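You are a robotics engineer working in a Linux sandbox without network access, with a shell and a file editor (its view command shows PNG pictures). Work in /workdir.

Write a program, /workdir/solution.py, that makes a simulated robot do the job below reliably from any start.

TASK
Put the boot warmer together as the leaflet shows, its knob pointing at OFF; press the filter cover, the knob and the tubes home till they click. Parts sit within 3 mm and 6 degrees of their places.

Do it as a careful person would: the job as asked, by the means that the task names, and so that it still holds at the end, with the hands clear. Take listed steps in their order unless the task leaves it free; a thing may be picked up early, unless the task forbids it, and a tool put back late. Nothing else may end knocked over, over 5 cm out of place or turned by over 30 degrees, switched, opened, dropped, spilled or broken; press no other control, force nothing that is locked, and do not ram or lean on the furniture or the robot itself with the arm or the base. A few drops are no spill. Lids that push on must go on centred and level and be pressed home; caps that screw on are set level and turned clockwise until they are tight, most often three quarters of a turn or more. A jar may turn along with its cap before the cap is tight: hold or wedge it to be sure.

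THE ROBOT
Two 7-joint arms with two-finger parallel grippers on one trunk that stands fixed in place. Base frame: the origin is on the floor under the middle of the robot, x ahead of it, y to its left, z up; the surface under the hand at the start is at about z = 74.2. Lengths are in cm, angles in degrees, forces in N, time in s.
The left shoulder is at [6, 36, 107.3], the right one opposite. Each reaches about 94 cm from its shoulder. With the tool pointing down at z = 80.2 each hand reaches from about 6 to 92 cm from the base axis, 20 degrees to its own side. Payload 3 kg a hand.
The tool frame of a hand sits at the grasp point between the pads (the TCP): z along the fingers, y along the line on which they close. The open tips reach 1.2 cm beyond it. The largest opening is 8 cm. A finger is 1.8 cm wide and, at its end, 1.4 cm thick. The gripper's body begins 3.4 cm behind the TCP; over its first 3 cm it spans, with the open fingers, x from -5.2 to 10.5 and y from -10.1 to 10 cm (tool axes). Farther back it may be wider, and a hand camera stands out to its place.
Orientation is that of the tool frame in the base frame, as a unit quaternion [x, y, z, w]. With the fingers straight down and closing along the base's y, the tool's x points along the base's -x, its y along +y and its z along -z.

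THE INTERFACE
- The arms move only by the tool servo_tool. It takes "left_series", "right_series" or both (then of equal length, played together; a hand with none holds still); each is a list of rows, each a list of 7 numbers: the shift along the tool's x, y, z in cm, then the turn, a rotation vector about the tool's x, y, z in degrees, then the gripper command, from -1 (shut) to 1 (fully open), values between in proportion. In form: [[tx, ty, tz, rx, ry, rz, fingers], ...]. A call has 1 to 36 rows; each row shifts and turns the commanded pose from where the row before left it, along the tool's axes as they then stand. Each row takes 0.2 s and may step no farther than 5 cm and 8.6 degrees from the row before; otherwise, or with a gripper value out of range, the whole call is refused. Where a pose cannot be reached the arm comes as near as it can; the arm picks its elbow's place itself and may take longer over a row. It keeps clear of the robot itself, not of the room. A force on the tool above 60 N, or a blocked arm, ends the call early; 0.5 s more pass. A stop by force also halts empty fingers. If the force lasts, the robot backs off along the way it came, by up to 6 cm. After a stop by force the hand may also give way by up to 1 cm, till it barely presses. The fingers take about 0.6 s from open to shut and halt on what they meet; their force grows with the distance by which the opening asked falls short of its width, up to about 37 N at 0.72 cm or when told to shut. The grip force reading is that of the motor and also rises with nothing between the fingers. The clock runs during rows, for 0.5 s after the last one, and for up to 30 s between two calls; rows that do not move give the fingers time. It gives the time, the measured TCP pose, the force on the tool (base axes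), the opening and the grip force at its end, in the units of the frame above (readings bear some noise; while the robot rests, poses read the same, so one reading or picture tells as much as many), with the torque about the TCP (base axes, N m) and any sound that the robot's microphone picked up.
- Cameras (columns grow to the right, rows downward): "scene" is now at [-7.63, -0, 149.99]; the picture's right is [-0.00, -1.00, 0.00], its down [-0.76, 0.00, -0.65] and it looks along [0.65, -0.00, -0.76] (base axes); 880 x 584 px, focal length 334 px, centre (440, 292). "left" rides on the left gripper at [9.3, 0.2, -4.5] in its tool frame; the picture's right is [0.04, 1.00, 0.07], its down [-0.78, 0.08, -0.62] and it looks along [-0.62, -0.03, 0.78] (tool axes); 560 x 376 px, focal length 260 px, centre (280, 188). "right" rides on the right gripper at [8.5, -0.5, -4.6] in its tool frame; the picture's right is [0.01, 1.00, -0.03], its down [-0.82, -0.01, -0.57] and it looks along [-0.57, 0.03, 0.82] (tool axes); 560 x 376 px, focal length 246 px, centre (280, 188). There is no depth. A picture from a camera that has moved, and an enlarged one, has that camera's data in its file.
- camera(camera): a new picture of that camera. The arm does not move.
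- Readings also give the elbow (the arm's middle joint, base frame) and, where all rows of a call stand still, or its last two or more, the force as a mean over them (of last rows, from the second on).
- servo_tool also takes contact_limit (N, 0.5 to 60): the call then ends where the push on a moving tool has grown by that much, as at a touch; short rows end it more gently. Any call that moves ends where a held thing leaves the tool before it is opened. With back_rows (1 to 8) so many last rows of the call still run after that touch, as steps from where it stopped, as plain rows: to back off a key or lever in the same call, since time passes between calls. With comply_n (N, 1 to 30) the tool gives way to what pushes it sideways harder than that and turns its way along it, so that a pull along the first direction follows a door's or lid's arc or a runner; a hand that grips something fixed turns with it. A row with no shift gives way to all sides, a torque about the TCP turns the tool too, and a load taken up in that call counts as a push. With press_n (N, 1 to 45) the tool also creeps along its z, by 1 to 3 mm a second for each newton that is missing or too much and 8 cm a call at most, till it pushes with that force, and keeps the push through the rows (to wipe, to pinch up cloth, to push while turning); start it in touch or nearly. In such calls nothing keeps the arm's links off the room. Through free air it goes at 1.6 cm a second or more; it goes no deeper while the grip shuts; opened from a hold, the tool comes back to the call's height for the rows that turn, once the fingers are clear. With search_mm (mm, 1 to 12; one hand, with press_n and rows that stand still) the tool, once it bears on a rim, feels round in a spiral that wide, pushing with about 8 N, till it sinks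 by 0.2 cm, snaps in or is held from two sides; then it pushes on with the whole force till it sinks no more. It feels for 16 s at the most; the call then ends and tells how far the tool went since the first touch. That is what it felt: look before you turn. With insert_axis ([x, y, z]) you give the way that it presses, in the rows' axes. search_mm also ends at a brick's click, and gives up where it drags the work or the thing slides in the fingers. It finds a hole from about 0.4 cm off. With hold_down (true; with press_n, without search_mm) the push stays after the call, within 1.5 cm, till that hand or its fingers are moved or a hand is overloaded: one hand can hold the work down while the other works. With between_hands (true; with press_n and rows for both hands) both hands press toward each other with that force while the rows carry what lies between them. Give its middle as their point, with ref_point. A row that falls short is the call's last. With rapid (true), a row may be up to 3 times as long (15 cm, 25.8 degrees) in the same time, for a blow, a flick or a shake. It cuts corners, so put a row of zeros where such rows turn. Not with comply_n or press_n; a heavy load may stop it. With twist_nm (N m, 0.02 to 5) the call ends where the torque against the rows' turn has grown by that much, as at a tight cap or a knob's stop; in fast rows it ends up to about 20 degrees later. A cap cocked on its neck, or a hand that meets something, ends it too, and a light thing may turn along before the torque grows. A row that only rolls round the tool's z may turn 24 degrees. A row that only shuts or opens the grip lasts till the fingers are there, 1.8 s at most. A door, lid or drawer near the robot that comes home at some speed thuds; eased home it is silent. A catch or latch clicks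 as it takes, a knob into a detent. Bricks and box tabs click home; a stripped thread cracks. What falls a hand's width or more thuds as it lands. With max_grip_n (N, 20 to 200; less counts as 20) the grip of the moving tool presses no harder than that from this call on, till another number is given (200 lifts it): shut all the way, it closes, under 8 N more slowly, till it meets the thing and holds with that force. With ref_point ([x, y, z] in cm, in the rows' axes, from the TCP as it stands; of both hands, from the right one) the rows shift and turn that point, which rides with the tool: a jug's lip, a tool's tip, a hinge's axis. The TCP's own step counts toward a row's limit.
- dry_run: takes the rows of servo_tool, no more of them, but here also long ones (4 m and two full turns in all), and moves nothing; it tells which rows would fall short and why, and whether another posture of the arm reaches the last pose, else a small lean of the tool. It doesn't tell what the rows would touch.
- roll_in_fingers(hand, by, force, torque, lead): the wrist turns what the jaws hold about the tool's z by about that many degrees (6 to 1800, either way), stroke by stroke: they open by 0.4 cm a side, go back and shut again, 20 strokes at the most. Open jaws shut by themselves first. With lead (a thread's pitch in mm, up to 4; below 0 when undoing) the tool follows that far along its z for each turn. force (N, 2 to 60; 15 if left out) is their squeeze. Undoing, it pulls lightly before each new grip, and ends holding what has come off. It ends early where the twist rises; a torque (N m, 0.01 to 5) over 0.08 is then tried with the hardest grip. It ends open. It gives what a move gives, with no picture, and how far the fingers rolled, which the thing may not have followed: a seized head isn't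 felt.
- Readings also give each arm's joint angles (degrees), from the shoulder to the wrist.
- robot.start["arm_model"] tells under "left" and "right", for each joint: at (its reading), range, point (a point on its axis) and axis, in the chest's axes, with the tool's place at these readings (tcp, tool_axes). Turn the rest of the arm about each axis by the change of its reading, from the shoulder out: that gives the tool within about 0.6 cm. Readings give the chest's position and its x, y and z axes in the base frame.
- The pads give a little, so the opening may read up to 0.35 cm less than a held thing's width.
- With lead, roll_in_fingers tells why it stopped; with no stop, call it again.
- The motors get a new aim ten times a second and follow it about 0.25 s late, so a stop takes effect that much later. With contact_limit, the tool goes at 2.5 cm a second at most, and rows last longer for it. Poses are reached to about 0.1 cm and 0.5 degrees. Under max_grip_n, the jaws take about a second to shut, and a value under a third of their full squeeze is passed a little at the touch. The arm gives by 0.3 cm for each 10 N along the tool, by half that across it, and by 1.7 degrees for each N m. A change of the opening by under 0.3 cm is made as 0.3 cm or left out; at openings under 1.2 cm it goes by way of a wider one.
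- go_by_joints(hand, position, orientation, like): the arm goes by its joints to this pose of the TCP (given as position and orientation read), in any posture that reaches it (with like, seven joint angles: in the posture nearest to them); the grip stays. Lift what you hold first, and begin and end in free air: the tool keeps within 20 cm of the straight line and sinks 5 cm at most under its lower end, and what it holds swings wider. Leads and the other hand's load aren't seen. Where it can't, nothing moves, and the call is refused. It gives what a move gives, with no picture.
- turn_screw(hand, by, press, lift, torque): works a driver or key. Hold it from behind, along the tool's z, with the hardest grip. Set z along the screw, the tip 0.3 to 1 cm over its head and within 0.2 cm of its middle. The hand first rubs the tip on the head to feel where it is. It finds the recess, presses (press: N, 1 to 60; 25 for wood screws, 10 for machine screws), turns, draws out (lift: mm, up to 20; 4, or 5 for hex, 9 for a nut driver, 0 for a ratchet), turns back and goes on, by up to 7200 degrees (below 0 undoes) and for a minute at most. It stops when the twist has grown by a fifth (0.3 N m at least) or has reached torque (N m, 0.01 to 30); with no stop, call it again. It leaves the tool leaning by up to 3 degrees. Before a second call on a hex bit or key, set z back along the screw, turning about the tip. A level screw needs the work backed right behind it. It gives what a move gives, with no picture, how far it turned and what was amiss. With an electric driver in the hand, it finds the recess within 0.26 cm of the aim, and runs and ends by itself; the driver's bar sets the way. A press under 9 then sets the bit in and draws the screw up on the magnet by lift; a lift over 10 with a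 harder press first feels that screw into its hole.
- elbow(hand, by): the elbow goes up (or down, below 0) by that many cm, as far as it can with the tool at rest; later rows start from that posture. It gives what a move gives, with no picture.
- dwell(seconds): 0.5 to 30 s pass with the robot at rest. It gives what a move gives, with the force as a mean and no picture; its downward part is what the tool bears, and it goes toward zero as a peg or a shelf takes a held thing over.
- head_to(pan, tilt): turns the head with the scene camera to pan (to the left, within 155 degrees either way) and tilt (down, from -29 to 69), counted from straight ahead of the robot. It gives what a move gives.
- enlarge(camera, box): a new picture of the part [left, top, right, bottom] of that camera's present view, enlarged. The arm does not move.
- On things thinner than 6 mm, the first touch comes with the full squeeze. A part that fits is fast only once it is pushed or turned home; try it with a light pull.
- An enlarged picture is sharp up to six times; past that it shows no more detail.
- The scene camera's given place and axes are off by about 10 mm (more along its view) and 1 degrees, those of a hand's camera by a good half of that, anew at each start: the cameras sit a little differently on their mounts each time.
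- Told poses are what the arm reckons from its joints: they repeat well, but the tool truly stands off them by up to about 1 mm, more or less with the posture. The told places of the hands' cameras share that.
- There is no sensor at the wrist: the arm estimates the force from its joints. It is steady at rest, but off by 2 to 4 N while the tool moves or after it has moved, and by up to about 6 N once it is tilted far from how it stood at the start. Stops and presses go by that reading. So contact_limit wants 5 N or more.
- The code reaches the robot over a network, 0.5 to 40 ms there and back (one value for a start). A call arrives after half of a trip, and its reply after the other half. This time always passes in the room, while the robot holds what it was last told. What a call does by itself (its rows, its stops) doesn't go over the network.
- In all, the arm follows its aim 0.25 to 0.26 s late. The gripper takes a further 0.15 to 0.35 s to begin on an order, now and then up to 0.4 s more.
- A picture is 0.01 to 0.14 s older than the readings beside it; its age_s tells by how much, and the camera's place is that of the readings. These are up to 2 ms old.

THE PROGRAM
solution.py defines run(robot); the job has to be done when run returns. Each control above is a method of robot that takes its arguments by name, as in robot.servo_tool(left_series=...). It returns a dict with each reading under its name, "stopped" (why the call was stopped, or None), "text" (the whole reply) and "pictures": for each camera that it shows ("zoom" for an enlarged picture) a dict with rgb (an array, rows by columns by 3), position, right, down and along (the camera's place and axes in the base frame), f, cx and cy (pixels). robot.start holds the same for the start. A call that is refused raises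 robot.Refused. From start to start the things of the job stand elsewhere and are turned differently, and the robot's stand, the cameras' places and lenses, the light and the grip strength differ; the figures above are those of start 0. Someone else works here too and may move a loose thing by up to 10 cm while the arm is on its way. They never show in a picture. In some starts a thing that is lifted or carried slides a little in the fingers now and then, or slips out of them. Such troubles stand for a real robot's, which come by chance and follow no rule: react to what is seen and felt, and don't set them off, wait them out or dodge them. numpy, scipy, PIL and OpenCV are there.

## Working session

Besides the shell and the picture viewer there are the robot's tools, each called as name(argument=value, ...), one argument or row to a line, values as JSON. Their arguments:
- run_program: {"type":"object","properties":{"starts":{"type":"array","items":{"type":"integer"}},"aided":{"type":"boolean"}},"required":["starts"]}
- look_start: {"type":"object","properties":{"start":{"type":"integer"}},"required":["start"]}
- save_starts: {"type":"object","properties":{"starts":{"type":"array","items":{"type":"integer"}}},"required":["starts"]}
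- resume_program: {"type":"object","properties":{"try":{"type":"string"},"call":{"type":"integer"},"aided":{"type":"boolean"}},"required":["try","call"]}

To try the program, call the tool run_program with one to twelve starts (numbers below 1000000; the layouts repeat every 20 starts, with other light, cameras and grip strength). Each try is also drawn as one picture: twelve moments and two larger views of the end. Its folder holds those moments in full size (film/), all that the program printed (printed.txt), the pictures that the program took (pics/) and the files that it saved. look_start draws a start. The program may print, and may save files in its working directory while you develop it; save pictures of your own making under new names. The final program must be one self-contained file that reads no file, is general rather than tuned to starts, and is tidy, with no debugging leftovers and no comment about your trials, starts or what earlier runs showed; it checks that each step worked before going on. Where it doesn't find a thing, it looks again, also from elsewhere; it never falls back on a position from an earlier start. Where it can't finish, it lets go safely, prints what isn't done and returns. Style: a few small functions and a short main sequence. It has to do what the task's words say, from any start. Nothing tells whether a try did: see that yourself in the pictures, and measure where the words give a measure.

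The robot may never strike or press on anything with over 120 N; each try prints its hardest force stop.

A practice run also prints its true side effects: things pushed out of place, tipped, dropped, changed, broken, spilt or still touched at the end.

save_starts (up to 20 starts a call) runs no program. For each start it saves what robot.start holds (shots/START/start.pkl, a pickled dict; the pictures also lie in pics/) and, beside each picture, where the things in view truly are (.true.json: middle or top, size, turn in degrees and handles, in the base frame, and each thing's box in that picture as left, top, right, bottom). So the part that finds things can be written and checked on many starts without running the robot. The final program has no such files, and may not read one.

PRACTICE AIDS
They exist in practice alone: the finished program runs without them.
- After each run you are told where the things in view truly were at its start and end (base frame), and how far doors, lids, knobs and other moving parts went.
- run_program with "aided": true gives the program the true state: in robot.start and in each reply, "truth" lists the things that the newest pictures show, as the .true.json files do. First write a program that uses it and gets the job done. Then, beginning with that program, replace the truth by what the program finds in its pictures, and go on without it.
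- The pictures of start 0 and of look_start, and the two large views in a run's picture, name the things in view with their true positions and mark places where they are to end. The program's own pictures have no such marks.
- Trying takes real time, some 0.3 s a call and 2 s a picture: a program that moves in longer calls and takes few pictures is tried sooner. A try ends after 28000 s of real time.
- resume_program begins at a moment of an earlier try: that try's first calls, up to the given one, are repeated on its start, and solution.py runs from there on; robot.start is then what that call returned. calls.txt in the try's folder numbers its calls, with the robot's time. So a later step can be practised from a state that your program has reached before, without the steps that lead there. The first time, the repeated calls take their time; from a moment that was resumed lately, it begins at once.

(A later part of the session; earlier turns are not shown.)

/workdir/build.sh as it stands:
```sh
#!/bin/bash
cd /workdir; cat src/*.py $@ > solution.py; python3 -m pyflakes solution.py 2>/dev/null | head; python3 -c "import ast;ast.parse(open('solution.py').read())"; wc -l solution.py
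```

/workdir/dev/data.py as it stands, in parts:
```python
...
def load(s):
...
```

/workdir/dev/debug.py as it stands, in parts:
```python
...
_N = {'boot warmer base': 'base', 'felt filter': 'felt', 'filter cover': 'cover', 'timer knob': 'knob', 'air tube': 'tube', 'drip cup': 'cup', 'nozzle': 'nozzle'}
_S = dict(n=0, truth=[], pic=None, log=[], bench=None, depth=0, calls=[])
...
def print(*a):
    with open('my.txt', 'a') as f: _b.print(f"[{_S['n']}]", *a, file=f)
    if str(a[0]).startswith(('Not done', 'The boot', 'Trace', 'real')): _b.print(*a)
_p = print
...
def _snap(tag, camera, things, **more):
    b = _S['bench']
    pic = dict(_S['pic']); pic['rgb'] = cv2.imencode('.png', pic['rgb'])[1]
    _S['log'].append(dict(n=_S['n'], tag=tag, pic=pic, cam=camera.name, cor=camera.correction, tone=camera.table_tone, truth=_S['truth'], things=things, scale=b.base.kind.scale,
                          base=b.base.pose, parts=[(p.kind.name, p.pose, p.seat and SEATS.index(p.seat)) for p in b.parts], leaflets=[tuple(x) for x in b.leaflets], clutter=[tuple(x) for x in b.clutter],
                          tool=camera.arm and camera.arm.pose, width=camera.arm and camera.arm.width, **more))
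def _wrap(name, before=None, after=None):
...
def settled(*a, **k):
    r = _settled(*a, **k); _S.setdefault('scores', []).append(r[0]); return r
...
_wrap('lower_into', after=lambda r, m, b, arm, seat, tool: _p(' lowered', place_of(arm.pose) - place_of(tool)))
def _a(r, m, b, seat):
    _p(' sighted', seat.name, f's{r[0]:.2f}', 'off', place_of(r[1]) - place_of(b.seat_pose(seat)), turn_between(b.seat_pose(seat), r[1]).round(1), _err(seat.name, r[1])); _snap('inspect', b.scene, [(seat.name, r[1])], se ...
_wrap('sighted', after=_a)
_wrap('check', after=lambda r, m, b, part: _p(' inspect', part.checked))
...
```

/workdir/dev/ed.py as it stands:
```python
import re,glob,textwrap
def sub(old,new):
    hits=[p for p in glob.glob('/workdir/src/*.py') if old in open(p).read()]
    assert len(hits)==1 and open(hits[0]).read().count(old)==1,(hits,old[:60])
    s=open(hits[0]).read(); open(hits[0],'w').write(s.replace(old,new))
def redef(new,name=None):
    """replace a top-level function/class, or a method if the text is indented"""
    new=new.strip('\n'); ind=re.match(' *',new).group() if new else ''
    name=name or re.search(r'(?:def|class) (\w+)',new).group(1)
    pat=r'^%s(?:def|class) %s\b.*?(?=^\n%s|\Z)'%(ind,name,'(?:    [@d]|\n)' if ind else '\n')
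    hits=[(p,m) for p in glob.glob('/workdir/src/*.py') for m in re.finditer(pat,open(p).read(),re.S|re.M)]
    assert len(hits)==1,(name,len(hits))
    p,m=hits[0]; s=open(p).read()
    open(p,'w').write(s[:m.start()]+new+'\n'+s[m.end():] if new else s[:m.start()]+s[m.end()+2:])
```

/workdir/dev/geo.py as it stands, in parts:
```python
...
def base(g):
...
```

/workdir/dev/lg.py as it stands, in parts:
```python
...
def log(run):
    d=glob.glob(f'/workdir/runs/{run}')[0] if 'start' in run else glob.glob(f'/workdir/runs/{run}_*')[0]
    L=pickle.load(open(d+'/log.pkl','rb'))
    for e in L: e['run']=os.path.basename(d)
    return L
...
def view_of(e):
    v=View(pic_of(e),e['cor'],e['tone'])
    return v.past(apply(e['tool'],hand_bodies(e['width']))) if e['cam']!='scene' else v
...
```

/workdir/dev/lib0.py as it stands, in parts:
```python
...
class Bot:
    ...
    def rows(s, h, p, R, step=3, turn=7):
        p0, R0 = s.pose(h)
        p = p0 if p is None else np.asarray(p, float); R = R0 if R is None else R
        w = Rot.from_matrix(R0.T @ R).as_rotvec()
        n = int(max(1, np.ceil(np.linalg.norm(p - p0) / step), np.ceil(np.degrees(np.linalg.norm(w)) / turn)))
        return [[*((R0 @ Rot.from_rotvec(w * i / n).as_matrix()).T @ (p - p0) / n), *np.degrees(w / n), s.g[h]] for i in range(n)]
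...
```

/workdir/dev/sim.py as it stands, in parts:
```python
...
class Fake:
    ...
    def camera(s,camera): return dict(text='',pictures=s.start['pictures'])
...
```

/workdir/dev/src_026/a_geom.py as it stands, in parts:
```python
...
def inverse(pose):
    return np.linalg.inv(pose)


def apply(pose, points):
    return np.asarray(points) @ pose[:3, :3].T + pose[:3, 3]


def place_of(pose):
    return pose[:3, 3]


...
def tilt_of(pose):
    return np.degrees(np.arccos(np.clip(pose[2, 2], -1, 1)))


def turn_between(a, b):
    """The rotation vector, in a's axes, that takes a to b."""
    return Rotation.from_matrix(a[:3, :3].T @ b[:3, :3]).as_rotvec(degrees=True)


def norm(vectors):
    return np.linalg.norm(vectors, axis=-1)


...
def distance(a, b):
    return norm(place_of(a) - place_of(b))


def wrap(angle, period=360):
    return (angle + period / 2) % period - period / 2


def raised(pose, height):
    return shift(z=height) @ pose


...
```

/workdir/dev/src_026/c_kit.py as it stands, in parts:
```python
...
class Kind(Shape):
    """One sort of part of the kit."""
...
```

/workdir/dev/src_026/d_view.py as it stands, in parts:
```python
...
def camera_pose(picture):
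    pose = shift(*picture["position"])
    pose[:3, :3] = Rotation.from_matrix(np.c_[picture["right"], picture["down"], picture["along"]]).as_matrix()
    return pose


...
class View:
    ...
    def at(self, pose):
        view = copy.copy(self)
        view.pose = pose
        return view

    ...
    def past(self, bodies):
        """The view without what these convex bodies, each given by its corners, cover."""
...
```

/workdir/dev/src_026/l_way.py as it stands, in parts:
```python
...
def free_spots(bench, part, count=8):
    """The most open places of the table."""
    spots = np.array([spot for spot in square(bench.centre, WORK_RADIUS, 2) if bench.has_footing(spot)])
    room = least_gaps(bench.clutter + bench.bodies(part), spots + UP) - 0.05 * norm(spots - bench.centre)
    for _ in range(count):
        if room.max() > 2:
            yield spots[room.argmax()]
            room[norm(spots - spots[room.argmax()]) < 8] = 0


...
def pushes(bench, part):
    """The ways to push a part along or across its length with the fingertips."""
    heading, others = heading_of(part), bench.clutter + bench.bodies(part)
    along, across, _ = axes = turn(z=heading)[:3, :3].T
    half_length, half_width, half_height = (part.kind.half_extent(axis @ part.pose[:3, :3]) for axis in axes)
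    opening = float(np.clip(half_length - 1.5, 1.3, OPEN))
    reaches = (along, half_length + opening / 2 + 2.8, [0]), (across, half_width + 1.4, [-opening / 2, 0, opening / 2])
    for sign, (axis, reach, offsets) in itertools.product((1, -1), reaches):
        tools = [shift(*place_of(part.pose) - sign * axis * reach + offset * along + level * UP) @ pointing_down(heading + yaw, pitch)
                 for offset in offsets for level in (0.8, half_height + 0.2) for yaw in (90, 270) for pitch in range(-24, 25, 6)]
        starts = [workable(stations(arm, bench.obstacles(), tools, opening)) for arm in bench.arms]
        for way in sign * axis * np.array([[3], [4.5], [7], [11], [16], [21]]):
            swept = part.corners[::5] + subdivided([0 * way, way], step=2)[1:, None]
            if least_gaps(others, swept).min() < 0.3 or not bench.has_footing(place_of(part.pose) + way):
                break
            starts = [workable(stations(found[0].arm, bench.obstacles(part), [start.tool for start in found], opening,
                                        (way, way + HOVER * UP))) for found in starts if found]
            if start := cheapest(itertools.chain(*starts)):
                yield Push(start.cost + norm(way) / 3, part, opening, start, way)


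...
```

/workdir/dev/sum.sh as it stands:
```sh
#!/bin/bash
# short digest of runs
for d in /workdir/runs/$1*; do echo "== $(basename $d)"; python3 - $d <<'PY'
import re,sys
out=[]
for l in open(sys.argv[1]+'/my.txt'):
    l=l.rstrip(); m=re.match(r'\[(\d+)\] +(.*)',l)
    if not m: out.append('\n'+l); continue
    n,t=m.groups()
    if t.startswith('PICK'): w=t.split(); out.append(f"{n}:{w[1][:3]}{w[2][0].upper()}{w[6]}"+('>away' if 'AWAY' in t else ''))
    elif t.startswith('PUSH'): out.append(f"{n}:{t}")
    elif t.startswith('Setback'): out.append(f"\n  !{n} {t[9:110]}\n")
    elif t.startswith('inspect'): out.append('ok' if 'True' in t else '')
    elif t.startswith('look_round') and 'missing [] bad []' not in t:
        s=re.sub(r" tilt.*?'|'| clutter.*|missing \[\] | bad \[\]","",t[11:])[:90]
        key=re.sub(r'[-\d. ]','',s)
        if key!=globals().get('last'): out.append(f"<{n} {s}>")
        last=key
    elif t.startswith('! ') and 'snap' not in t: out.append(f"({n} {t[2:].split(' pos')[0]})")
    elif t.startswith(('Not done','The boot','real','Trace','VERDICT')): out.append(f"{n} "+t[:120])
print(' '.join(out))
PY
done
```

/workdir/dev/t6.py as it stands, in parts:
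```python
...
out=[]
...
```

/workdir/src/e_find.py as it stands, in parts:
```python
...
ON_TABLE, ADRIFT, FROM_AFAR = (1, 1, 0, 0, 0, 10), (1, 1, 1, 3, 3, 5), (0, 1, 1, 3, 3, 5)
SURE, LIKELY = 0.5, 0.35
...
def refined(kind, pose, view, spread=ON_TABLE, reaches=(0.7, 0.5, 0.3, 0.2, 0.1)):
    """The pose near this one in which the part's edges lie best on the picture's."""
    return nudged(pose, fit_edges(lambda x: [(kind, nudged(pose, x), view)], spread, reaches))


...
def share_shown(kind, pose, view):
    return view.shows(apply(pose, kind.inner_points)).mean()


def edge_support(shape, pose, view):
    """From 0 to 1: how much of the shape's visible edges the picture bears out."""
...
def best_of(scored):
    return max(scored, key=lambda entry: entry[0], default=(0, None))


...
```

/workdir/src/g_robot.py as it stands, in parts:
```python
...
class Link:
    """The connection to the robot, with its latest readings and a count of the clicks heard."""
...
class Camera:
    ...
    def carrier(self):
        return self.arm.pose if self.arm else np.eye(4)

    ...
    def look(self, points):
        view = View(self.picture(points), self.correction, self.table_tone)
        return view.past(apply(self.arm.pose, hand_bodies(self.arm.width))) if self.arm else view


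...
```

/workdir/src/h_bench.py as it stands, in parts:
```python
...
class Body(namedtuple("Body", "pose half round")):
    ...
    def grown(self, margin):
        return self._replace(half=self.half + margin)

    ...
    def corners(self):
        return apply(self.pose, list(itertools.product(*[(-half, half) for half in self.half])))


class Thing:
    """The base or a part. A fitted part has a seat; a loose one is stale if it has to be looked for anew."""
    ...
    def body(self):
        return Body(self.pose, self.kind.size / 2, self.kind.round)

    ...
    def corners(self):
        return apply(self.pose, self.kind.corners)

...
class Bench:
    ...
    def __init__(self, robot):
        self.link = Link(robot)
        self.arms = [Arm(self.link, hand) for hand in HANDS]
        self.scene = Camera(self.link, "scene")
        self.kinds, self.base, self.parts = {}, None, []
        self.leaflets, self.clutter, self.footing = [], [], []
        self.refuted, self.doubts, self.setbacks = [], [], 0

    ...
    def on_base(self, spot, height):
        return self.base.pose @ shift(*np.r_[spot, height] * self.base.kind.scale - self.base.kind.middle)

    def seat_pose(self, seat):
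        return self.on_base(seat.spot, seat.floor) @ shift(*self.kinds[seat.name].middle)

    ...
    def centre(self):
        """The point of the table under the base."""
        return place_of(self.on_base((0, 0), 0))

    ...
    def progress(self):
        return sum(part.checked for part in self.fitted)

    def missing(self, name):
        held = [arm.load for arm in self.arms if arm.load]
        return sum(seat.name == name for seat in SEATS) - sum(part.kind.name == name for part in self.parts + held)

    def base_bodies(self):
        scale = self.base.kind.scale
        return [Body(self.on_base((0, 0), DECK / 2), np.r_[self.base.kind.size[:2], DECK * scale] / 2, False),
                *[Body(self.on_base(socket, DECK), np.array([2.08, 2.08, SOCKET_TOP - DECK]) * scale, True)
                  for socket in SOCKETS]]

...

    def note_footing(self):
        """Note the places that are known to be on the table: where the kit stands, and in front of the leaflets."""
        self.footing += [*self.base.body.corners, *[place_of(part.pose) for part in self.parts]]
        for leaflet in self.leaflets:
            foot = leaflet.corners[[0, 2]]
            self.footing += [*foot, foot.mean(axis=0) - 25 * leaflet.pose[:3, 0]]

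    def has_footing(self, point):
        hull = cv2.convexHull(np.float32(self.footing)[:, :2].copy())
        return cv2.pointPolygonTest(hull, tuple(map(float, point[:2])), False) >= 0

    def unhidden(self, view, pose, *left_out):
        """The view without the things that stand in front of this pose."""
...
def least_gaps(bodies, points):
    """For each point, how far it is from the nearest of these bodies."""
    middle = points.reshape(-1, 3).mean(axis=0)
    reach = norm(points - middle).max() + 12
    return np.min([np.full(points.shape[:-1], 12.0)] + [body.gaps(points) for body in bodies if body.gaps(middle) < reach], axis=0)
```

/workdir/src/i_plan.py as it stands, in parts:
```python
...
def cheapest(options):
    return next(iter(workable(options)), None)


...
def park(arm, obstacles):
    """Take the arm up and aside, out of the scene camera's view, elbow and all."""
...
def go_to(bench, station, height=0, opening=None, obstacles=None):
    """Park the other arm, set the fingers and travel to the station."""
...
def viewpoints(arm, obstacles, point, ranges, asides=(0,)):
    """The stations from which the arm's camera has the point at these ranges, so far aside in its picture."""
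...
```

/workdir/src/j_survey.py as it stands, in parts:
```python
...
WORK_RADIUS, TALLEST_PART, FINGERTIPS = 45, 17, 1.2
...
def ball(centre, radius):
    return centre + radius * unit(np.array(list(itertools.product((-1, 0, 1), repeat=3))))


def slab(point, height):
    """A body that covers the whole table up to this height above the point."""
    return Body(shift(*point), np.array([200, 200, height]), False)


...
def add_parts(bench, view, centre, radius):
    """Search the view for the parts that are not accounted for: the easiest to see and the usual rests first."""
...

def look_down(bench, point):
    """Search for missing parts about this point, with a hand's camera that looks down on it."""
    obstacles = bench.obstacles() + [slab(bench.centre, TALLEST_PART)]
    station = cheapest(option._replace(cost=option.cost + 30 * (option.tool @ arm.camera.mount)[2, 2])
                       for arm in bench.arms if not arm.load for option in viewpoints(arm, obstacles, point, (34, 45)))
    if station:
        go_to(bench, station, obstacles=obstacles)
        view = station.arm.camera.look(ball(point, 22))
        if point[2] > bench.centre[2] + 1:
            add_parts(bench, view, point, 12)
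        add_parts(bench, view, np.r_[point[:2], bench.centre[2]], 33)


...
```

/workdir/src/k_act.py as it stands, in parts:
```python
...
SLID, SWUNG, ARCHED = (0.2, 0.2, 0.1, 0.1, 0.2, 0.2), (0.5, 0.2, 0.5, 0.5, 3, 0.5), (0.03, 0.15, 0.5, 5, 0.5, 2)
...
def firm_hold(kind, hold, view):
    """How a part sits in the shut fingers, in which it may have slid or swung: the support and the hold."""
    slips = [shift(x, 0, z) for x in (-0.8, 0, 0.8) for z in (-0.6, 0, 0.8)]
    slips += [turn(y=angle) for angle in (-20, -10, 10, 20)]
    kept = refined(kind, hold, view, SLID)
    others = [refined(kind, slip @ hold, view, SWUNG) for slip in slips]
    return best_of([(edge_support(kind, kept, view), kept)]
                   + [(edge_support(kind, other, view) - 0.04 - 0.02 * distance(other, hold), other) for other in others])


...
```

View /tmp/v.png

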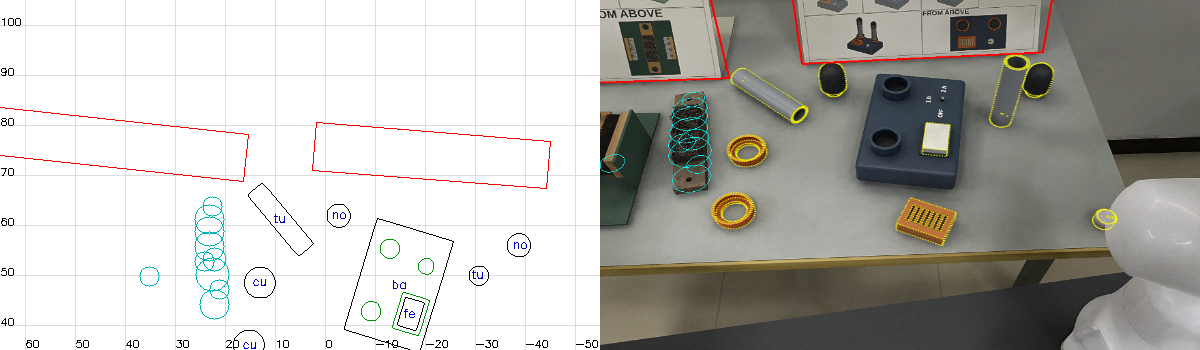

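```bash
cd /workdir/dev; cat > t14.py <<'EOF'
from lg import *
n_all=0
for d in sorted(glob.glob('/workdir/runs/0*'))[int(sys.argv[1])::2]:
    if os.path.basename(d)[:3] not in ('025','026','027','031'): continue
    for e in log(os.path.basename(d)):
        if e.get('tag')!='hold': continue
        n=e['things'][0][0]
        if n=='felt': continue
        n_all+=1
        kind=Kind(n,e['scale']); h0=e['before']; h1=inverse(e['tool'])@e['things'][0][1]
        ts=[t for t in e['truth'] if NAMES.get(t['name'])==n]
        if not ts: continue
        t=min(ts,key=lambda t:norm(place_of(e['tool']@h1)-t['centre']))
        er=lambda h:(norm(place_of(e['tool']@h)-t['centre']),abs(abs(wrap(tilt_of(e['tool']@h),180))-abs(wrap(t['tilt'],180))))
        if distance(h0,h1)<0.35 and norm(turn_between(h0,h1))<2.5 and er(h1)[0]<0.4 and er(h1)[1]<2.5: continue
        v=view_of(e); v=v.at(inverse(e['tool'])@v.pose)
        kept=refined(kind,h0,v,SLID); s,h=firm_hold(kind,h0,v)
        print(e['run'][:3],e['run'][9:],e['n'],n,f"lean {180-tilt_of(e['tool']):.0f} kept s{edge_support(kind,kept,v):.2f} e%.2f/%.0f"%er(kept),f"| best s{edge_support(kind,h,v):.2f} e%.2f/%.0f"%er(h),f"moved {distance(h,h0):.1f}/{norm(turn_between(h0,h)):.0f}")
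print(n_all)
EOF
(python3 t14.py 0 > o1.txt & python3 t14.py 1 > o2.txt; wait); sort -k4,4 -s o1.txt o2.txt
```

```text
146
137
031 70 219 cup lean 1 kept s0.35 e0.71/1 | best s0.80 e0.14/1 moved 0.7/1
031 72 295 nozzle lean 60 kept s0.60 e0.22/3 | best s0.67 e0.74/15 moved 0.7/18
031 72 304 nozzle lean 41 kept s0.64 e0.84/23 | best s0.64 e0.84/23 moved 0.1/0
026 58 242 nozzle lean 0 kept s0.84 e0.47/4 | best s0.89 e0.27/2 moved 0.3/3
031 63 299 nozzle lean 0 kept s0.80 e0.11/0 | best s0.84 e0.26/4 moved 0.3/4
031 66 156 tube lean 61 kept s0.58 e0.19/0 | best s0.78 e0.43/0 moved 0.4/1
031 75 383 tube lean 1 kept s0.80 e0.14/1 | best s0.87 e0.50/0 moved 0.4/1
031 75 403 tube lean 75 kept s0.50 e0.21/0 | best s0.64 e0.13/1 moved 0.4/1
031 78 170 tube lean 62 kept s0.85 e0.14/2 | best s0.91 e0.46/1 moved 0.3/1
026 43 199 tube lean 75 kept s0.39 e0.17/1 | best s0.63 e0.08/0 moved 0.4/1
027 44 224 tube lean 0 kept s0.71 e0.34/0 | best s0.91 e0.71/2 moved 0.4/2
027 44 267 tube lean 53 kept s0.83 e0.28/0 | best s0.90 e0.44/0 moved 0.5/1
027 44 275 tube lean 54 kept s0.79 e0.24/4 | best s0.93 e0.17/1 moved 0.5/3
027 53 148 tube lean 60 kept s0.83 e0.21/1 | best s0.92 e0.85/0 moved 0.7/1
027 53 154 tube lean 61 kept s0.85 e0.87/1 | best s0.85 e0.87/1 moved 0.0/0
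027 53 184 tube lean 75 kept s0.82 e0.11/0 | best s0.92 e0.49/1 moved 0.4/1
027 53 190 tube lean 76 kept s0.90 e0.51/1 | best s0.90 e0.51/1 moved 0.0/0
031 63 213 tube lean 76 kept s0.21 e0.25/8 | best s0.74 e0.05/1 moved 0.2/9
031 68 194 tube lean 61 kept s0.87 e0.11/0 | best s0.94 e0.59/1 moved 0.6/2
031 68 201 tube lean 62 kept s0.94 e0.63/2 | best s0.94 e0.63/2 moved 0.0/0
```

```bash
cd /workdir/dev; python3 - <<'EOF'
from ed import *
sub("- 0.04 - 0.02 * distance(other, hold)","- 0.1 - 0.05 * distance(other, hold)")
redef('''
def bring_camera(bench, point, merit):
    """Bring the camera of a free hand to where it has the point in view and its pose has the most merit.
    Tell which camera that is, or None."""
    obstacles = bench.obstacles() + [slab(bench.centre, TALLEST_PART)]
    station = cheapest(option._replace(cost=option.cost - merit(option.tool @ arm.camera.mount))
                       for arm in bench.arms if not arm.load for option in viewpoints(arm, obstacles, point, (34, 45)))
    if station:
        go_to(bench, station, obstacles=obstacles)
    return station and station.arm.camera


def seen_in_seat(bench, seat, camera):
    """The support for a part in or on this seat, its pose, and the share of the seat that this camera sees."""
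    kind, goal = bench.kinds[seat.name], bench.seat_pose(seat)
    hiding = {"tube": bench.base_bodies()[1:], "cup": [bench.carrier(seat)]}.get(seat.name, [])
    view = camera.look(Thing(kind, goal).body.grown(3).corners)
    view = bench.unhidden(view, goal).past(thing.corners for thing in hiding)
    score, pose = best_of(settled(kind, raised(goal, height), view, FROM_AFAR) for height in (0, 0.7, 1.5, 2.3))
    return score, pose, share_shown(kind, goal, view)


def sighted(bench, seat):
    """The support for a part in or on this seat, and its pose. A hand looks too if the scene camera's view is blocked."""
    def clear_sight(camera_pose):
        others = [part.body for part in bench.parts if not part.seat or part.seat.spot != seat.spot]
        return 3 * min(least_gaps(others, np.linspace(point, place_of(camera_pose), 20)[2:]).min(), 5) + 5 * camera_pose[2, 2]

    point, found = place_of(bench.seat_pose(seat)), seen_in_seat(bench, seat, bench.scene)
    score, _, shown = found
    if shown < (0.5 if score < SURE else 0.2) and (camera := bring_camera(bench, point, clear_sight)):
        found = seen_in_seat(bench, seat, camera)
        park(camera.arm, bench.obstacles())
    return found[:2]
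''','sighted')
redef('''
def look_down(bench, point):
    """Search for missing parts about this point, with a hand's camera that looks down on it."""
    if camera := bring_camera(bench, point, lambda camera_pose: -30 * camera_pose[2, 2]):
        view = camera.look(ball(point, 22))
        if point[2] > bench.centre[2] + 1:
            add_parts(bench, view, point, 12)
        add_parts(bench, view, np.r_[point[:2], bench.centre[2]], 33)
''')
redef('''
    def note_footing(self):
        """Note the places that are known to be on the table: where the kit stands, and in front of the leaflets."""
        for thing in [self.base] + self.parts:
            self.footing += list(thing.corners)
        for leaflet in self.leaflets:
            foot = leaflet.corners[[0, 2]]
            self.footing += [*foot, foot.mean(axis=0) - 25 * leaflet.pose[:3, 0]]
        self.footing = cv2.convexHull(np.float32(self.footing)[:, :2].copy())
''')
sub('''        for thing in [self.base] + self.parts:
            self.footing += list(thing.corners)
        for leaflet in self.leaflets:
            foot = leaflet.corners[[0, 2]]
            self.footing += [*foot, foot.mean(axis=0) - 25 * leaflet.pose[:3, 0]]
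        self.footing = cv2.convexHull(np.float32(self.footing)[:, :2].copy())
''','''        points = [thing.corners for thing in [self.base] + self.parts]
        for leaflet in self.leaflets:
            foot = leaflet.corners[[0, 2]]
            points += [foot, foot.mean(axis=0) - 25 * leaflet.pose[:3, 0]]
        self.footing = cv2.convexHull(np.float32(np.vstack(points)[:, :2]))
''')
redef('''
    def has_footing(self, point, margin):
        return cv2.pointPolygonTest(self.footing, tuple(map(float, point[:2])), True) > margin
''')
sub("self.leaflets, self.clutter, self.footing = [], [], []","self.leaflets, self.clutter, self.footing = [], [], None")
sub("if bench.has_footing(spot)]","if bench.has_footing(spot, 2.5)]")
sub("bench.has_footing(place_of(part.pose) + way)","bench.has_footing(place_of(part.pose) + way, 0.3)")
s=open('debug.py').read()
s=s.replace("""def _a(r, m, b, seat):
    _p(' sighted', seat.name, f's{r[0]:.2f}',""","""def _a(r, m, b, seat, cam):
    _p(' sighted', seat.name, cam.name, f's{r[0]:.2f} shown {r[2]:.2f}',""").replace("_snap('inspect', b.scene,","_snap('inspect', cam,").replace("_wrap('sighted', after=_a)","_wrap('seen_in_seat', after=_a)").replace("(.28 if","(.45 if")
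open('debug.py','w').write(s)
EOF
cat > drop.py <<'EOF'


# ---- practice: let parts fall on their way
ROUNDS = 9
_D = dict(armed=False, done=set(), rng=None)
_carry = carry
def carry(bench, arm, target):
    if _D['rng'] is None: _D['rng'] = np.random.default_rng(int(bench.base.kind.scale * 1e5))
    key = bench.progress()
    _D['armed'] = target.seat and key not in _D['done'] and _D['rng'].random() < 0.8 and arm.hand + '_series'
    _D['name'] = arm.load.kind.name
    if target.seat: _D['done'].add(key)
    try: return _carry(bench, arm, target)
    finally: _D['armed'] = False
_call2 = Link.call
def _dropping(self, control, **kw):
    if _D['armed'] and _D['armed'] in kw:
        key = _D['armed']; _D['armed'] = False; rows = kw[key]; k = int(len(rows) * _D['rng'].random() ** 1.3)
        kw[key] = (rows[:k] + [r[:6] + [min(1, self.readings[key[:-6] + 'grip_width'] / 4 - 0.85)] for r in (rows[k:] + [[0.] * 7] * 4)[:4]])[:36]
        r = _call2(self, control, **kw); _call2(self, 'dwell', seconds=1.5)
        _p('DROP', _D['name'], r[key[:-6] + 'position']); _D['tell'] = True
        return dict(r, stopped='the held thing left the tool')
    return _call2(self, control, **kw)
Link.call = _dropping
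def _a(r, m, b):
    if _D.pop('tell', None):
        fitted = [place_of(p.pose) for p in b.fitted]
        _p('LANDED', _D['name'], 'missing' * b.missing(_D['name']), [(apply(inverse(b.on_base((0, 0), 0)), t['centre']).round(1).tolist(), t['tilt']) for t in _S['wide'][1] if _N.get(t['name']) == _D['name'] and all(norm(f - t['centre']) > 1 for f in fitted)])
_wrap('look_round', after=_a)
EOF
python3 - <<'EOF'
s=open('/workdir/dev/sum.sh').read()
s=s.replace("    elif t.startswith('PUSH')","    elif t.startswith('LANDED'): out.append(f'\\n {n} {t}')\n    elif 'slipped' in t or 'go_by_joints' in t or ('thud' in t and 'left the' not in t): pass\n    elif 'search_mm' in t and 'snap' not in t: out.append('srch')\n    elif t.startswith('PUSH')").replace("""f"\\n  !{n} {t[9:110]}\\n\"""","""f"!{n} {t[9:70]}\"""")
open('/workdir/dev/sum.sh','w').write(s)
EOF
cd ..; ./build.sh; cd dev; cat t6.py; cat par.sh
```

```text
1901 solution.py
from sim import *
import data
np.set_printoptions(precision=1,suppress=True,linewidth=200)
out=[]
def fpick(bench,plan):
    arm=plan.pick.arm; arm.load,arm.hold=plan.part,inverse(plan.pick.tool)@plan.part.pose; bench.parts.remove(plan.part); arm._w=plan.width
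    out.append(f"{plan.part.kind.name[:2]}{arm.hand[0].upper()}{plan.cost:.0f}/{180-tilt_of(plan.pick.tool):.0f}")
def ffit(bench,arm,seat):
    p=arm.load; arm.load=None; p.seat=seat; p.pose=bench.seat_pose(seat); bench.parts.append(p)
def fset(bench,arm,target):
    st=placings(arm,[arm.hold],arm._w,target)[0]; p=arm.load; old=p.pose; p.pose=st.tool@arm.hold; arm.load=None; bench.parts.append(p); out[-1]+=f"(moved {place_of(old)[:2]}->{place_of(p.pose)[:2]} t{tilt_of(p.pose):.0f})"
def fpush(bench,plan):
    plan.part.pose=after_push(bench,plan)[1].pose; out.append(f"PUSH{plan.start.arm.hand[0]}{plan.way[:2]}c{plan.cost:.0f}")
data.look_from_above=lambda *a:None
data.pick,data.fit,data.set_down,data.push=fpick,ffit,fset,fpush
for s in map(int,sys.argv[1:]):
    b=true_bench(s); t0=time.time(); out.clear(); worst=0
    try:
        for k in range(25):
            if not b.open_seats(): break
            t1=time.time(); next_move(b,True); worst=max(worst,time.time()-t1)
    except Trouble as e: out.append('FAIL '+str(e))
    print(s,' '.join(out),f'[{time.time()-t0:.0f}s max {worst:.0f}]',flush=True)
#!/bin/bash
# run a script on all 20 layouts on two processors
export OMP_NUM_THREADS=1 OPENBLAS_NUM_THREADS=1
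cd /workdir/dev; python3 $1 0 1 2 3 4 5 6 7 8 9 > /tmp/o1.txt 2>&1 & 
cd /workdir/dev; python3 $1 10 11 12 13 14 15 16 17 18 19 > /tmp/o2.txt 2>&1; wait; cat /tmp/o1.txt /tmp/o2.txt
```

```bash
cd /workdir/dev; sed -i 's/p.seat=seat; /p.seat=seat; p.checked=True; /' t6.py; ./par.sh t6.py | sed -E 's/\(moved[^)]*\)/>/g' | cut -c1-170; cd ..; ./build.sh dev/debug.py dev/drop.py
```

```text
0 feL2/8 coR4/0 knL4/0 noL2/15> tuR8/45 tuL15/33 cuR2/0 cuL2/0 noR0/0 noR2/15 [21s max 9]
1 feL1/0 coR6/30 knL4/0 tuR8/45 tuL8/30 cuL2/0 cuR2/0 noL0/0 noL4/30 [10s max 6]
2 feR1/0 coR6/0 knR4/0 cuR4/0> PUSHl[-0.8 -4.4]c2 tuL13/16> tuR8/30 tuL10/15 cuR2/0 cuR2/0 noR0/0 noR0/0 [34s max 9]
3 feL3/15 coR4/0 knR4/0 cuR5/15> noR1/0> tuR8/45 tuL11/15 cuR2/0 cuR2/0 noR0/0 noR0/0 [23s max 7]
4 tuL0/0> feL4/23 coR4/0 knR6/30 tuL0/0 tuL8/45 cuR2/0 cuR2/0 noR0/0 noL0/0 [12s max 6]
5 feR1/0 coR3/0 knR4/0 tuR8/45 tuL13/0 cuR2/0 cuR2/0 noL0/0 noL2/15 [18s max 13]
6 feR1/0 coR3/0 knR7/0 tuR11/20> tuL9/30 tuR9/30 cuR2/0 cuL3/15 noR0/0 noR1/0 [15s max 6]
7 feL5/30 coL4/0 knR4/0 tuL8/45 tuR8/45 cuL2/0 cuR3/15 noR0/0 noR1/0 [12s max 8]
8 feL2/0 coL4/0 knR4/0 PUSHl[-3.  -0.1]c4 PUSHl[ 0.1 -4.5]c2 tuR11/26> tuL8/30 tuL10/15 cuL2/0 cuL3/15 noL0/0 noR0/0 [48s max 22]
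9 feR1/0 coL4/0 knR3/0 tuR8/45 tuR8/45 cuL2/0 cuL2/0 noL0/0 noL0/0 [11s max 6]
10 feR1/0 coL6/30 knL4/0 tuR0/0 tuR8/45 cuR2/0 cuL2/0 noL0/0 noR0/0 [11s max 7]
11 feR2/0 coL4/15 knR4/0 tuR8/45 tuL11/15 cuR2/0 cuR3/15 noR0/0 noL0/0 [9s max 5]
12 noL0/0> feL2/0 coR6/15 knL3/0 tuR10/20> tuL8/45 tuL15/17 cuL2/0 cuR2/0 noL0/0 noL0/0 [34s max 13]
13 feL3/7 coR4/0 knL3/0 noL0/0> tuR9/30 tuL10/15 cuR2/0 cuL2/0 noL0/0 noL0/0 [22s max 9]
14 feL1/0 coR8/30 knL4/15 PUSHr[-2.9  0.6]c3 tuR9/16> tuR1/0 tuL9/30 cuL2/0 cuL2/0 noR0/0 noR0/0 [27s max 8]
15 feL1/0 PUSHl[-1.6 -2.5]c1 coL7/7 knR10/45> knR4/15 tuL0/0 tuL8/30 cuR3/15 cuL3/0 noL0/0 noL0/0 [14s max 7]
16 feR1/0 coR4/0 knR3/0 tuR8/45 tuR9/45 cuL3/0 cuR3/15 noL0/0 noR0/0 [12s max 7]
17 feL2/15 coR6/0 knR12/30 PUSHl[ 0.1 -7. ]c3 tuL12/33> tuL9/30 tuL10/15 cuR2/0 cuR2/0 noL0/0 noR0/0 [27s max 10]
18 noR0/0> feR0/0 noL1/0> coL9/22 knL4/0 tuR8/45 tuR8/45 cuR2/0 cuL2/0 noR0/0 noR0/0 [12s max 6]
19 feL1/0 coL4/15 knL5/15 cuR8/7> tuR8/45 tuR9/30 cuR2/0 cuR2/0 noR0/0 noR0/0 [19s max 8]
2045 solution.py
```

run_program(
  starts=[80,81,85,87,89,90,91,96],
  aided=true,
)

```text
start 80: the program ran to its end; ended at 922 s after 230 calls; force stops 0; side effects: none; picture: runs/032_start80/film.png
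truly, at the start (base frame, cm): boot warmer base middle [64.1, 10.3, 77.6], turned 4.0 degrees; felt filter middle [54.7, 22.7, 75.0], turned 134.0 degrees; drip cup middle [67.7, -8.0, 75.0], turned 165.0 degrees; nozzle middle [58.5, 32.0, 77.5], turned 91.0 degrees; drip cup middle [69.8, -17.0, 75.0], turned 147.0 degrees; nozzle middle [48.4, 5.9, 77.5], turned -45.0 degrees; filter cover middle [56.8, -4.7, 75.3], turned 80.0 degrees; timer knob middle [75.7, 34.0, 75.0], turned -122.0 degrees; air tube middle [62.6, 39.2, 75.9], turned 100.0 degrees; air tube middle [57.6, -16.7, 75.9], turned -33.0 degrees; worn sole brush middle [60.2, 46.4, 76.3], turned -80.0 degrees; leaflet middle [94.3, 6.8, 87.0], turned -85.0 degrees
truly, at the end (base frame, cm): boot warmer base middle [64.1, 10.3, 77.6], turned 4.0 degrees; felt filter middle [58.4, 14.2, 81.9], turned 161.0 degrees; drip cup middle [67.7, -8.0, 75.0], turned 165.0 degrees; nozzle middle [58.5, 32.0, 77.5], turned 91.0 degrees; drip cup middle [69.8, -17.0, 75.0], turned 147.0 degrees; nozzle middle [48.4, 5.9, 77.5], turned -45.0 degrees; filter cover middle [56.8, -4.7, 75.3], turned 80.0 degrees; timer knob middle [75.7, 34.0, 75.0], turned -122.0 degrees; air tube middle [62.6, 39.2, 75.9], turned 100.0 degrees; air tube middle [57.6, -16.7, 75.9], turned -33.0 degrees; thumb nut middle [52.3, 66.9, 77.6], turned -89.0 degrees
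truly, parts that move: light switch rocker turns from -7 (shut) to 7 (open) degrees: 7 at the start, 7 to 7 on the way, 7 at the end
Not done: a felt is not fitted; a cover is not fitted; a knob is not fitted; a tube is not fitted; a tube is not fitted; a cup is not fitted; a cup is not fitted; a nozzle is not fitted; a nozzle is not fitted.
real 674 s, cpu 171

start 81: the program ran to its end; ended at 548 s after 231 calls; force stops 0; side effects: none; picture: runs/032_start81/film.png
truly, at the start (base frame, cm): boot warmer base middle [56.8, -14.4, 77.2], turned -7.0 degrees; felt filter middle [46.9, -28.8, 74.5], turned 38.0 degrees; drip cup middle [38.2, -9.3, 74.4], turned 163.0 degrees; nozzle middle [67.1, 4.5, 77.1], turned 177.0 degrees; drip cup middle [51.5, 18.0, 74.4], turned -166.0 degrees; nozzle middle [30.8, -32.6, 77.1], turned -36.0 degrees; filter cover middle [57.9, -28.3, 74.7], turned -148.0 degrees; timer knob middle [32.1, -11.8, 74.5], turned 118.0 degrees; air tube middle [47.5, 6.4, 75.4], turned -24.0 degrees; air tube middle [39.8, -38.0, 75.4], turned 84.0 degrees; worn sole brush middle [54.7, 27.4, 75.7], turned -106.0 degrees; leaflet middle [80.9, -16.2, 87.6], turned -94.0 degrees; thumb nut middle [63.4, 41.2, 77.0], turned -112.0 degrees; boot scraper middle [54.6, 44.7, 78.3], turned -112.0 degrees
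truly, at the end (base frame, cm): boot warmer base middle [56.8, -14.4, 77.2], turned -7.0 degrees; felt filter middle [48.1, -26.3, 74.5], turned -142.0 degrees; drip cup middle [38.2, -9.3, 74.4], turned 163.0 degrees; nozzle middle [67.1, 4.5, 77.1], turned 177.0 degrees; drip cup middle [51.5, 18.0, 74.4], turned -166.0 degrees; nozzle middle [30.8, -32.6, 77.1], turned -36.0 degrees; filter cover middle [57.9, -28.3, 74.7], turned -148.0 degrees; timer knob middle [32.1, -11.8, 74.5], turned 118.0 degrees; air tube middle [47.5, 6.4, 75.4], turned -24.0 degrees; air tube middle [39.8, -38.0, 75.4], turned 84.0 degrees; thumb nut middle [45.7, 48.2, 77.0], turned -112.0 degrees; boot scraper middle [54.6, 44.7, 78.3], turned -112.0 degrees; new sole brush middle [54.6, 44.7, 76.4], turned -112.0 degrees
Not done: a felt is not fitted; a cover is not fitted; a knob is not fitted; a tube is not fitted; a tube is not fitted; a cup is not fitted; a cup is not fitted; a nozzle is not fitted; a nozzle is not fitted.
real 447 s, cpu 80

start 85: the program ran to its end; ended at 424 s after 125 calls; force stops 0; side effects: none; picture: runs/032_start85/film.png
truly, at the start (base frame, cm): boot warmer base middle [58.4, 2.9, 78.2], turned 8.0 degrees; felt filter middle [45.7, 21.9, 75.5], turned 98.0 degrees; drip cup middle [66.2, -12.5, 75.5], turned -156.0 degrees; nozzle middle [69.0, 26.0, 78.1], turned 9.0 degrees; drip cup middle [71.4, -28.4, 75.5], turned 76.0 degrees; nozzle middle [42.6, -13.3, 78.1], turned 85.0 degrees; filter cover middle [56.6, -14.7, 75.7], turned -2.0 degrees; timer knob middle [54.2, 22.2, 75.5], turned -58.0 degrees; air tube middle [72.8, -11.8, 76.4], turned -73.0 degrees; air tube middle [56.7, -27.4, 76.4], turned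 -30.0 degrees; leaflet middle [91.9, -0.4, 89.0], turned -91.0 degrees; worn sole brush middle [55.3, 34.7, 76.8], turned -94.0 degrees
truly, at the end (base frame, cm): boot warmer base middle [58.4, 2.9, 78.2], turned 8.0 degrees; felt filter middle [51.1, 12.1, 75.5], turned 44.0 degrees; drip cup middle [66.2, -12.5, 75.5], turned -156.0 degrees; nozzle middle [64.4, -21.0, 78.1], turned 70.0 degrees; drip cup middle [71.4, -28.4, 75.5], turned 76.0 degrees; nozzle middle [42.6, -13.3, 78.1], turned 85.0 degrees; filter cover middle [56.6, -14.7, 75.7], turned -2.0 degrees; timer knob middle [76.5, 1.0, 75.5], turned 0.0 degrees; air tube middle [72.8, -11.8, 76.4], turned -73.0 degrees; air tube middle [56.7, -27.4, 76.4], turned -30.0 degrees; thumb nut middle [44.8, 54.7, 78.2], turned -88.0 degrees; boot scraper middle [54.9, 55.0, 79.6], turned -88.0 degrees; new sole brush middle [54.9, 55.0, 77.6], turned -88.0 degrees
Not done: a felt is not fitted; a cover is not fitted; a knob is not fitted; a tube is not fitted; a tube is not fitted; a cup is not fitted; a cup is not fitted; a nozzle is not fitted; a nozzle is not fitted.
real 372 s, cpu 89

start 87: the program ran to its end; ended at 503 s after 134 calls; force stops 0; side effects: none; picture: runs/032_start87/film.png
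truly, at the start (base frame, cm): boot warmer base middle [67.6, 0.8, 77.8], turned -132.0 degrees; felt filter middle [46.0, 10.5, 75.1], turned 57.0 degrees; drip cup middle [48.0, -6.3, 75.0], turned 148.0 degrees; nozzle middle [54.3, 7.9, 77.7], turned -36.0 degrees; drip cup middle [67.1, -21.5, 75.0], turned -24.0 degrees; nozzle middle [60.7, -23.1, 77.7], turned 7.0 degrees; filter cover middle [65.6, 28.9, 75.3], turned 140.0 degrees; timer knob middle [76.2, -18.6, 75.1], turned -98.0 degrees; air tube middle [53.3, 28.4, 75.9], turned -92.0 degrees; air tube middle [49.7, -20.9, 75.9], turned 142.0 degrees; worn sole brush middle [66.0, 40.8, 76.3], turned -107.0 degrees; leaflet middle [95.5, 1.8, 86.9], turned -95.0 degrees
truly, at the end (base frame, cm): boot warmer base middle [67.6, 0.8, 77.8], turned -132.0 degrees; felt filter middle [67.7, 6.5, 80.1], turned 49.0 degrees; drip cup middle [48.0, -6.3, 75.0], turned 148.0 degrees; nozzle middle [47.6, 8.8, 77.7], turned 9.0 degrees; drip cup middle [67.1, -21.5, 75.0], turned -24.0 degrees; nozzle middle [60.7, -23.1, 77.7], turned 7.0 degrees; filter cover middle [74.8, 14.9, 75.3], turned 148.0 degrees; timer knob middle [76.2, -18.6, 75.1], turned -98.0 degrees; air tube middle [53.3, 28.4, 75.9], turned -92.0 degrees; air tube middle [49.7, -20.9, 75.9], turned 142.0 degrees; thumb nut middle [52.4, 62.8, 77.7], turned -102.0 degrees; boot scraper middle [61.9, 60.7, 79.0], turned -102.0 degrees
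truly, parts that move: light switch rocker turns from -7 (shut) to 7 (open) degrees: 7 at the start, 7 to 7 on the way, 7 at the end
Not done: a cover is not fitted; a knob is not fitted; a tube is not fitted; a tube is not fitted; a cup is not fitted; a cup is not fitted; a nozzle is not fitted; a nozzle is not fitted.
real 509 s, cpu 157

start 89: the program ran to its end; ended at 962 s after 361 calls; force stops 0; side effects: none; picture: runs/032_start89/film.png
truly, at the start (base frame, cm): boot warmer base middle [57.1, -9.2, 77.5], turned 6.0 degrees; felt filter middle [48.0, 14.3, 74.8], turned 111.0 degrees; drip cup middle [59.9, 5.6, 74.7], turned 51.0 degrees; nozzle middle [70.5, 18.5, 77.4], turned -91.0 degrees; drip cup middle [38.1, -10.5, 74.7], turned -94.0 degrees; nozzle middle [38.0, -19.8, 77.4], turned 52.0 degrees; filter cover middle [46.1, 3.0, 75.0], turned 43.0 degrees; timer knob middle [60.6, -34.0, 74.8], turned -140.0 degrees; air tube middle [49.5, 22.7, 75.6], turned 177.0 degrees; air tube middle [44.7, -27.9, 75.6], turned 0.0 degrees; worn sole brush middle [59.0, 31.3, 76.0], turned -92.0 degrees; leaflet middle [87.9, -1.6, 88.1], turned -95.0 degrees; thumb nut middle [61.4, 47.8, 77.4], turned -105.0 degrees; boot scraper middle [51.9, 50.4, 78.7], turned -105.0 degrees; new sole brush middle [51.9, 50.4, 76.8], turned -105.0 degrees; thumb nut middle [42.3, 52.9, 77.4], turned -105.0 degrees
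truly, at the end (base frame, cm): boot warmer base middle [57.1, -9.2, 77.5], turned 6.0 degrees; felt filter middle [53.1, -13.4, 79.9], turned 6.0 degrees; drip cup middle [62.7, -5.0, 82.0], turned 99.0 degrees; nozzle middle [50.7, -6.2, 95.8], turned -117.0 degrees; drip cup middle [50.7, -6.3, 82.0], turned -72.0 degrees; nozzle middle [62.8, -5.0, 95.8], turned 120.0 degrees; filter cover middle [53.1, -13.4, 80.2], turned 6.0 degrees; timer knob middle [62.4, -12.6, 79.9], turned 6.0 degrees; air tube middle [62.8, -5.0, 86.4], turned -84.0 degrees; air tube middle [50.7, -6.3, 86.4], turned 114.0 degrees; thumb nut middle [42.3, 52.9, 77.4], turned -105.0 degrees; boot scraper middle [51.9, 50.4, 78.7], turned -105.0 degrees; new sole brush middle [51.9, 50.4, 76.8], turned -105.0 degrees; thumb nut middle [61.4, 47.8, 77.4], turned -105.0 degrees
truly, parts that move: light switch rocker turns from -7 (shut) to 7 (open) degrees: 7 at the start, 7 to 7 on the way, 7 at the end
The boot warmer is put together.
real 779 s, cpu 135

start 90: the program ran to its end; ended at 497 s after 202 calls; force stops 0; side effects: none; picture: runs/032_start90/film.png
truly, at the start (base frame, cm): boot warmer base middle [58.7, 2.0, 78.9], turned -81.0 degrees; felt filter middle [43.7, 14.3, 75.9], turned -158.0 degrees; drip cup middle [62.9, -24.3, 75.8], turned -117.0 degrees; nozzle middle [65.1, 21.7, 78.8], turned 94.0 degrees; drip cup middle [38.1, -23.0, 75.8], turned 81.0 degrees; nozzle middle [41.9, 4.7, 78.8], turned 89.0 degrees; filter cover middle [53.7, 20.5, 76.2], turned -73.0 degrees; timer knob middle [49.2, -18.0, 75.9], turned -71.0 degrees; air tube middle [48.8, 31.5, 76.9], turned -83.0 degrees; air tube middle [62.5, -17.0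, 82.9], turned 38.0 degrees; worn sole brush middle [60.0, 41.3, 77.0], turned -102.0 degrees; boot scraper middle [63.1, 58.3, 79.7], turned -93.0 degrees; thumb nut middle [53.5, 58.9, 78.3], turned -93.0 degrees; new sole brush middle [63.1, 58.3, 77.8], turned -93.0 degrees; thumb nut middle [72.7, 57.8, 78.3], turned -93.0 degrees
truly, at the end (base frame, cm): boot warmer base middle [58.7, 2.0, 78.9], turned -81.0 degrees; felt filter middle [42.2, 9.3, 75.9], turned -32.0 degrees; drip cup middle [62.9, -24.3, 75.8], turned -117.0 degrees; nozzle middle [65.1, 21.7, 78.8], turned 94.0 degrees; drip cup middle [38.1, -23.0, 75.8], turned 81.0 degrees; nozzle middle [74.6, 28.0, 78.8], turned 86.0 degrees; filter cover middle [53.7, 20.5, 76.2], turned -73.0 degrees; timer knob middle [49.2, -18.0, 75.9], turned -71.0 degrees; air tube middle [48.8, 31.5, 76.9], turned -83.0 degrees; air tube middle [62.5, -17.0, 82.9], turned 38.0 degrees; thumb nut middle [53.5, 58.9, 78.3], turned -93.0 degrees; boot scraper middle [63.1, 58.3, 79.7], turned -93.0 degrees
Not done: a felt is not fitted; a cover is not fitted; a knob is not fitted; a tube is not fitted; a tube is not fitted; a cup is not fitted; a cup is not fitted; a nozzle is not fitted; a nozzle is not fitted.
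real 423 s, cpu 87

start 91: the program ran to its end; ended at 1643 s after 525 calls; force stops 0; side effects: warmer nozzle on the floor; warmer tube was dropped, not set down; picture: runs/032_start91/film.png
truly, at the start (base frame, cm): boot warmer base middle [66.8, 5.0, 77.9], turned -165.0 degrees; felt filter middle [59.4, -25.5, 75.3], turned -159.0 degrees; drip cup middle [55.4, 18.6, 75.2], turned -115.0 degrees; nozzle middle [46.9, 13.9, 77.8], turned 34.0 degrees; drip cup middle [75.8, -11.0, 75.2], turned 9.0 degrees; nozzle middle [67.9, -29.9, 77.8], turned -136.0 degrees; filter cover middle [58.8, -8.8, 75.5], turned -9.0 degrees; timer knob middle [58.0, -33.4, 75.3], turned -2.0 degrees; air tube middle [72.8, 21.2, 76.1], turned 61.0 degrees; air tube middle [79.1, -26.4, 76.1], turned -174.0 degrees; worn sole brush middle [56.2, 30.1, 76.5], turned -76.0 degrees; boot scraper middle [52.6, 50.1, 79.1], turned -87.0 degrees; new sole brush middle [52.6, 50.1, 77.2], turned -87.0 degrees; thumb nut middle [43.1, 49.5, 77.8], turned -87.0 degrees; thumb nut middle [62.1, 50.6, 77.8], turned -87.0 degrees
truly, at the end (base frame, cm): boot warmer base middle [66.6, 5.1, 77.9], turned -166.0 degrees; felt filter middle [69.9, 9.5, 80.2], turned 14.0 degrees; drip cup middle [61.7, 0.4, 82.2], turned -120.0 degrees; nozzle middle [61.7, 0.4, 95.4], turned -1.0 degrees; drip cup middle [73.1, 3.2, 82.2], turned -17.0 degrees; nozzle middle [96.9, 76.4, 2.3], turned -54.0 degrees; filter cover middle [69.8, 9.6, 80.4], turned 14.0 degrees; timer knob middle [61.1, 7.6, 80.2], turned -166.0 degrees; air tube middle [73.1, 3.2, 86.4], turned 99.0 degrees; air tube middle [61.7, 0.4, 86.4], turned -85.0 degrees; thumb nut middle [43.1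, 49.5, 77.8], turned -87.0 degrees; boot scraper middle [52.6, 50.1, 79.1], turned -87.0 degrees; new sole brush middle [52.6, 50.1, 77.2], turned -87.0 degrees; thumb nut middle [62.1, 50.6, 77.8], turned -87.0 degrees
truly, parts that move: light switch rocker turns from -7 (shut) to 7 (open) degrees: 7 at the start, 7 to 7 on the way, 7 at the end
Not done: a nozzle is not fitted.
real 1086 s, cpu 195

start 96: the program ran to its end; ended at 950 s after 319 calls; force stops 0; side effects: warmer tube on the floor; warmer tube on the floor; picture: runs/032_start96/film.png
truly, at the start (base frame, cm): boot warmer base middle [60.6, -19.8, 77.0], turned -95.0 degrees; felt filter middle [43.3, 21.8, 74.4], turned -154.0 degrees; drip cup middle [38.9, -14.8, 74.3], turned 150.0 degrees; nozzle middle [64.0, 12.1, 76.9], turned 156.0 degrees; drip cup middle [45.2, -20.7, 74.3], turned -19.0 degrees; nozzle middle [45.4, -13.3, 76.9], turned 133.0 degrees; filter cover middle [47.3, -31.2, 74.6], turned 97.0 degrees; timer knob middle [43.6, 9.0, 74.4], turned -99.0 degrees; air tube middle [53.3, -1.7, 75.2], turned 84.0 degrees; air tube middle [65.4, -40.0, 75.2], turned 70.0 degrees; leaflet middle [86.5, -4.2, 86.6], turned -91.0 degrees; worn sole brush middle [55.6, 30.0, 75.6], turned -96.0 degrees
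truly, at the end (base frame, cm): boot warmer base middle [60.6, -19.8, 77.0], turned -95.0 degrees; felt filter middle [57.4, -15.3, 79.3], turned -94.0 degrees; drip cup middle [38.9, -14.8, 74.3], turned 150.0 degrees; nozzle middle [64.0, 12.1, 76.9], turned 156.0 degrees; drip cup middle [45.2, -20.7, 74.3], turned -19.0 degrees; nozzle middle [45.4, -13.3, 76.9], turned 133.0 degrees; filter cover middle [57.4, -15.3, 79.5], turned 85.0 degrees; timer knob middle [56.4, -24.2, 79.3], turned -95.0 degrees; air tube middle [8.9, 82.5, 1.2], turned -89.0 degrees; air tube middle [40.8, -102.9, 1.2], turned 129.0 degrees; thumb nut middle [52.0, 48.5, 76.9], turned -101.0 degrees; boot scraper middle [61.6, 46.6, 78.3], turned -101.0 degrees
Not done: a tube is not fitted; a tube is not fitted; a cup is not fitted; a cup is not fitted; a nozzle is not fitted; a nozzle is not fitted.
real 766 s, cpu 205
```

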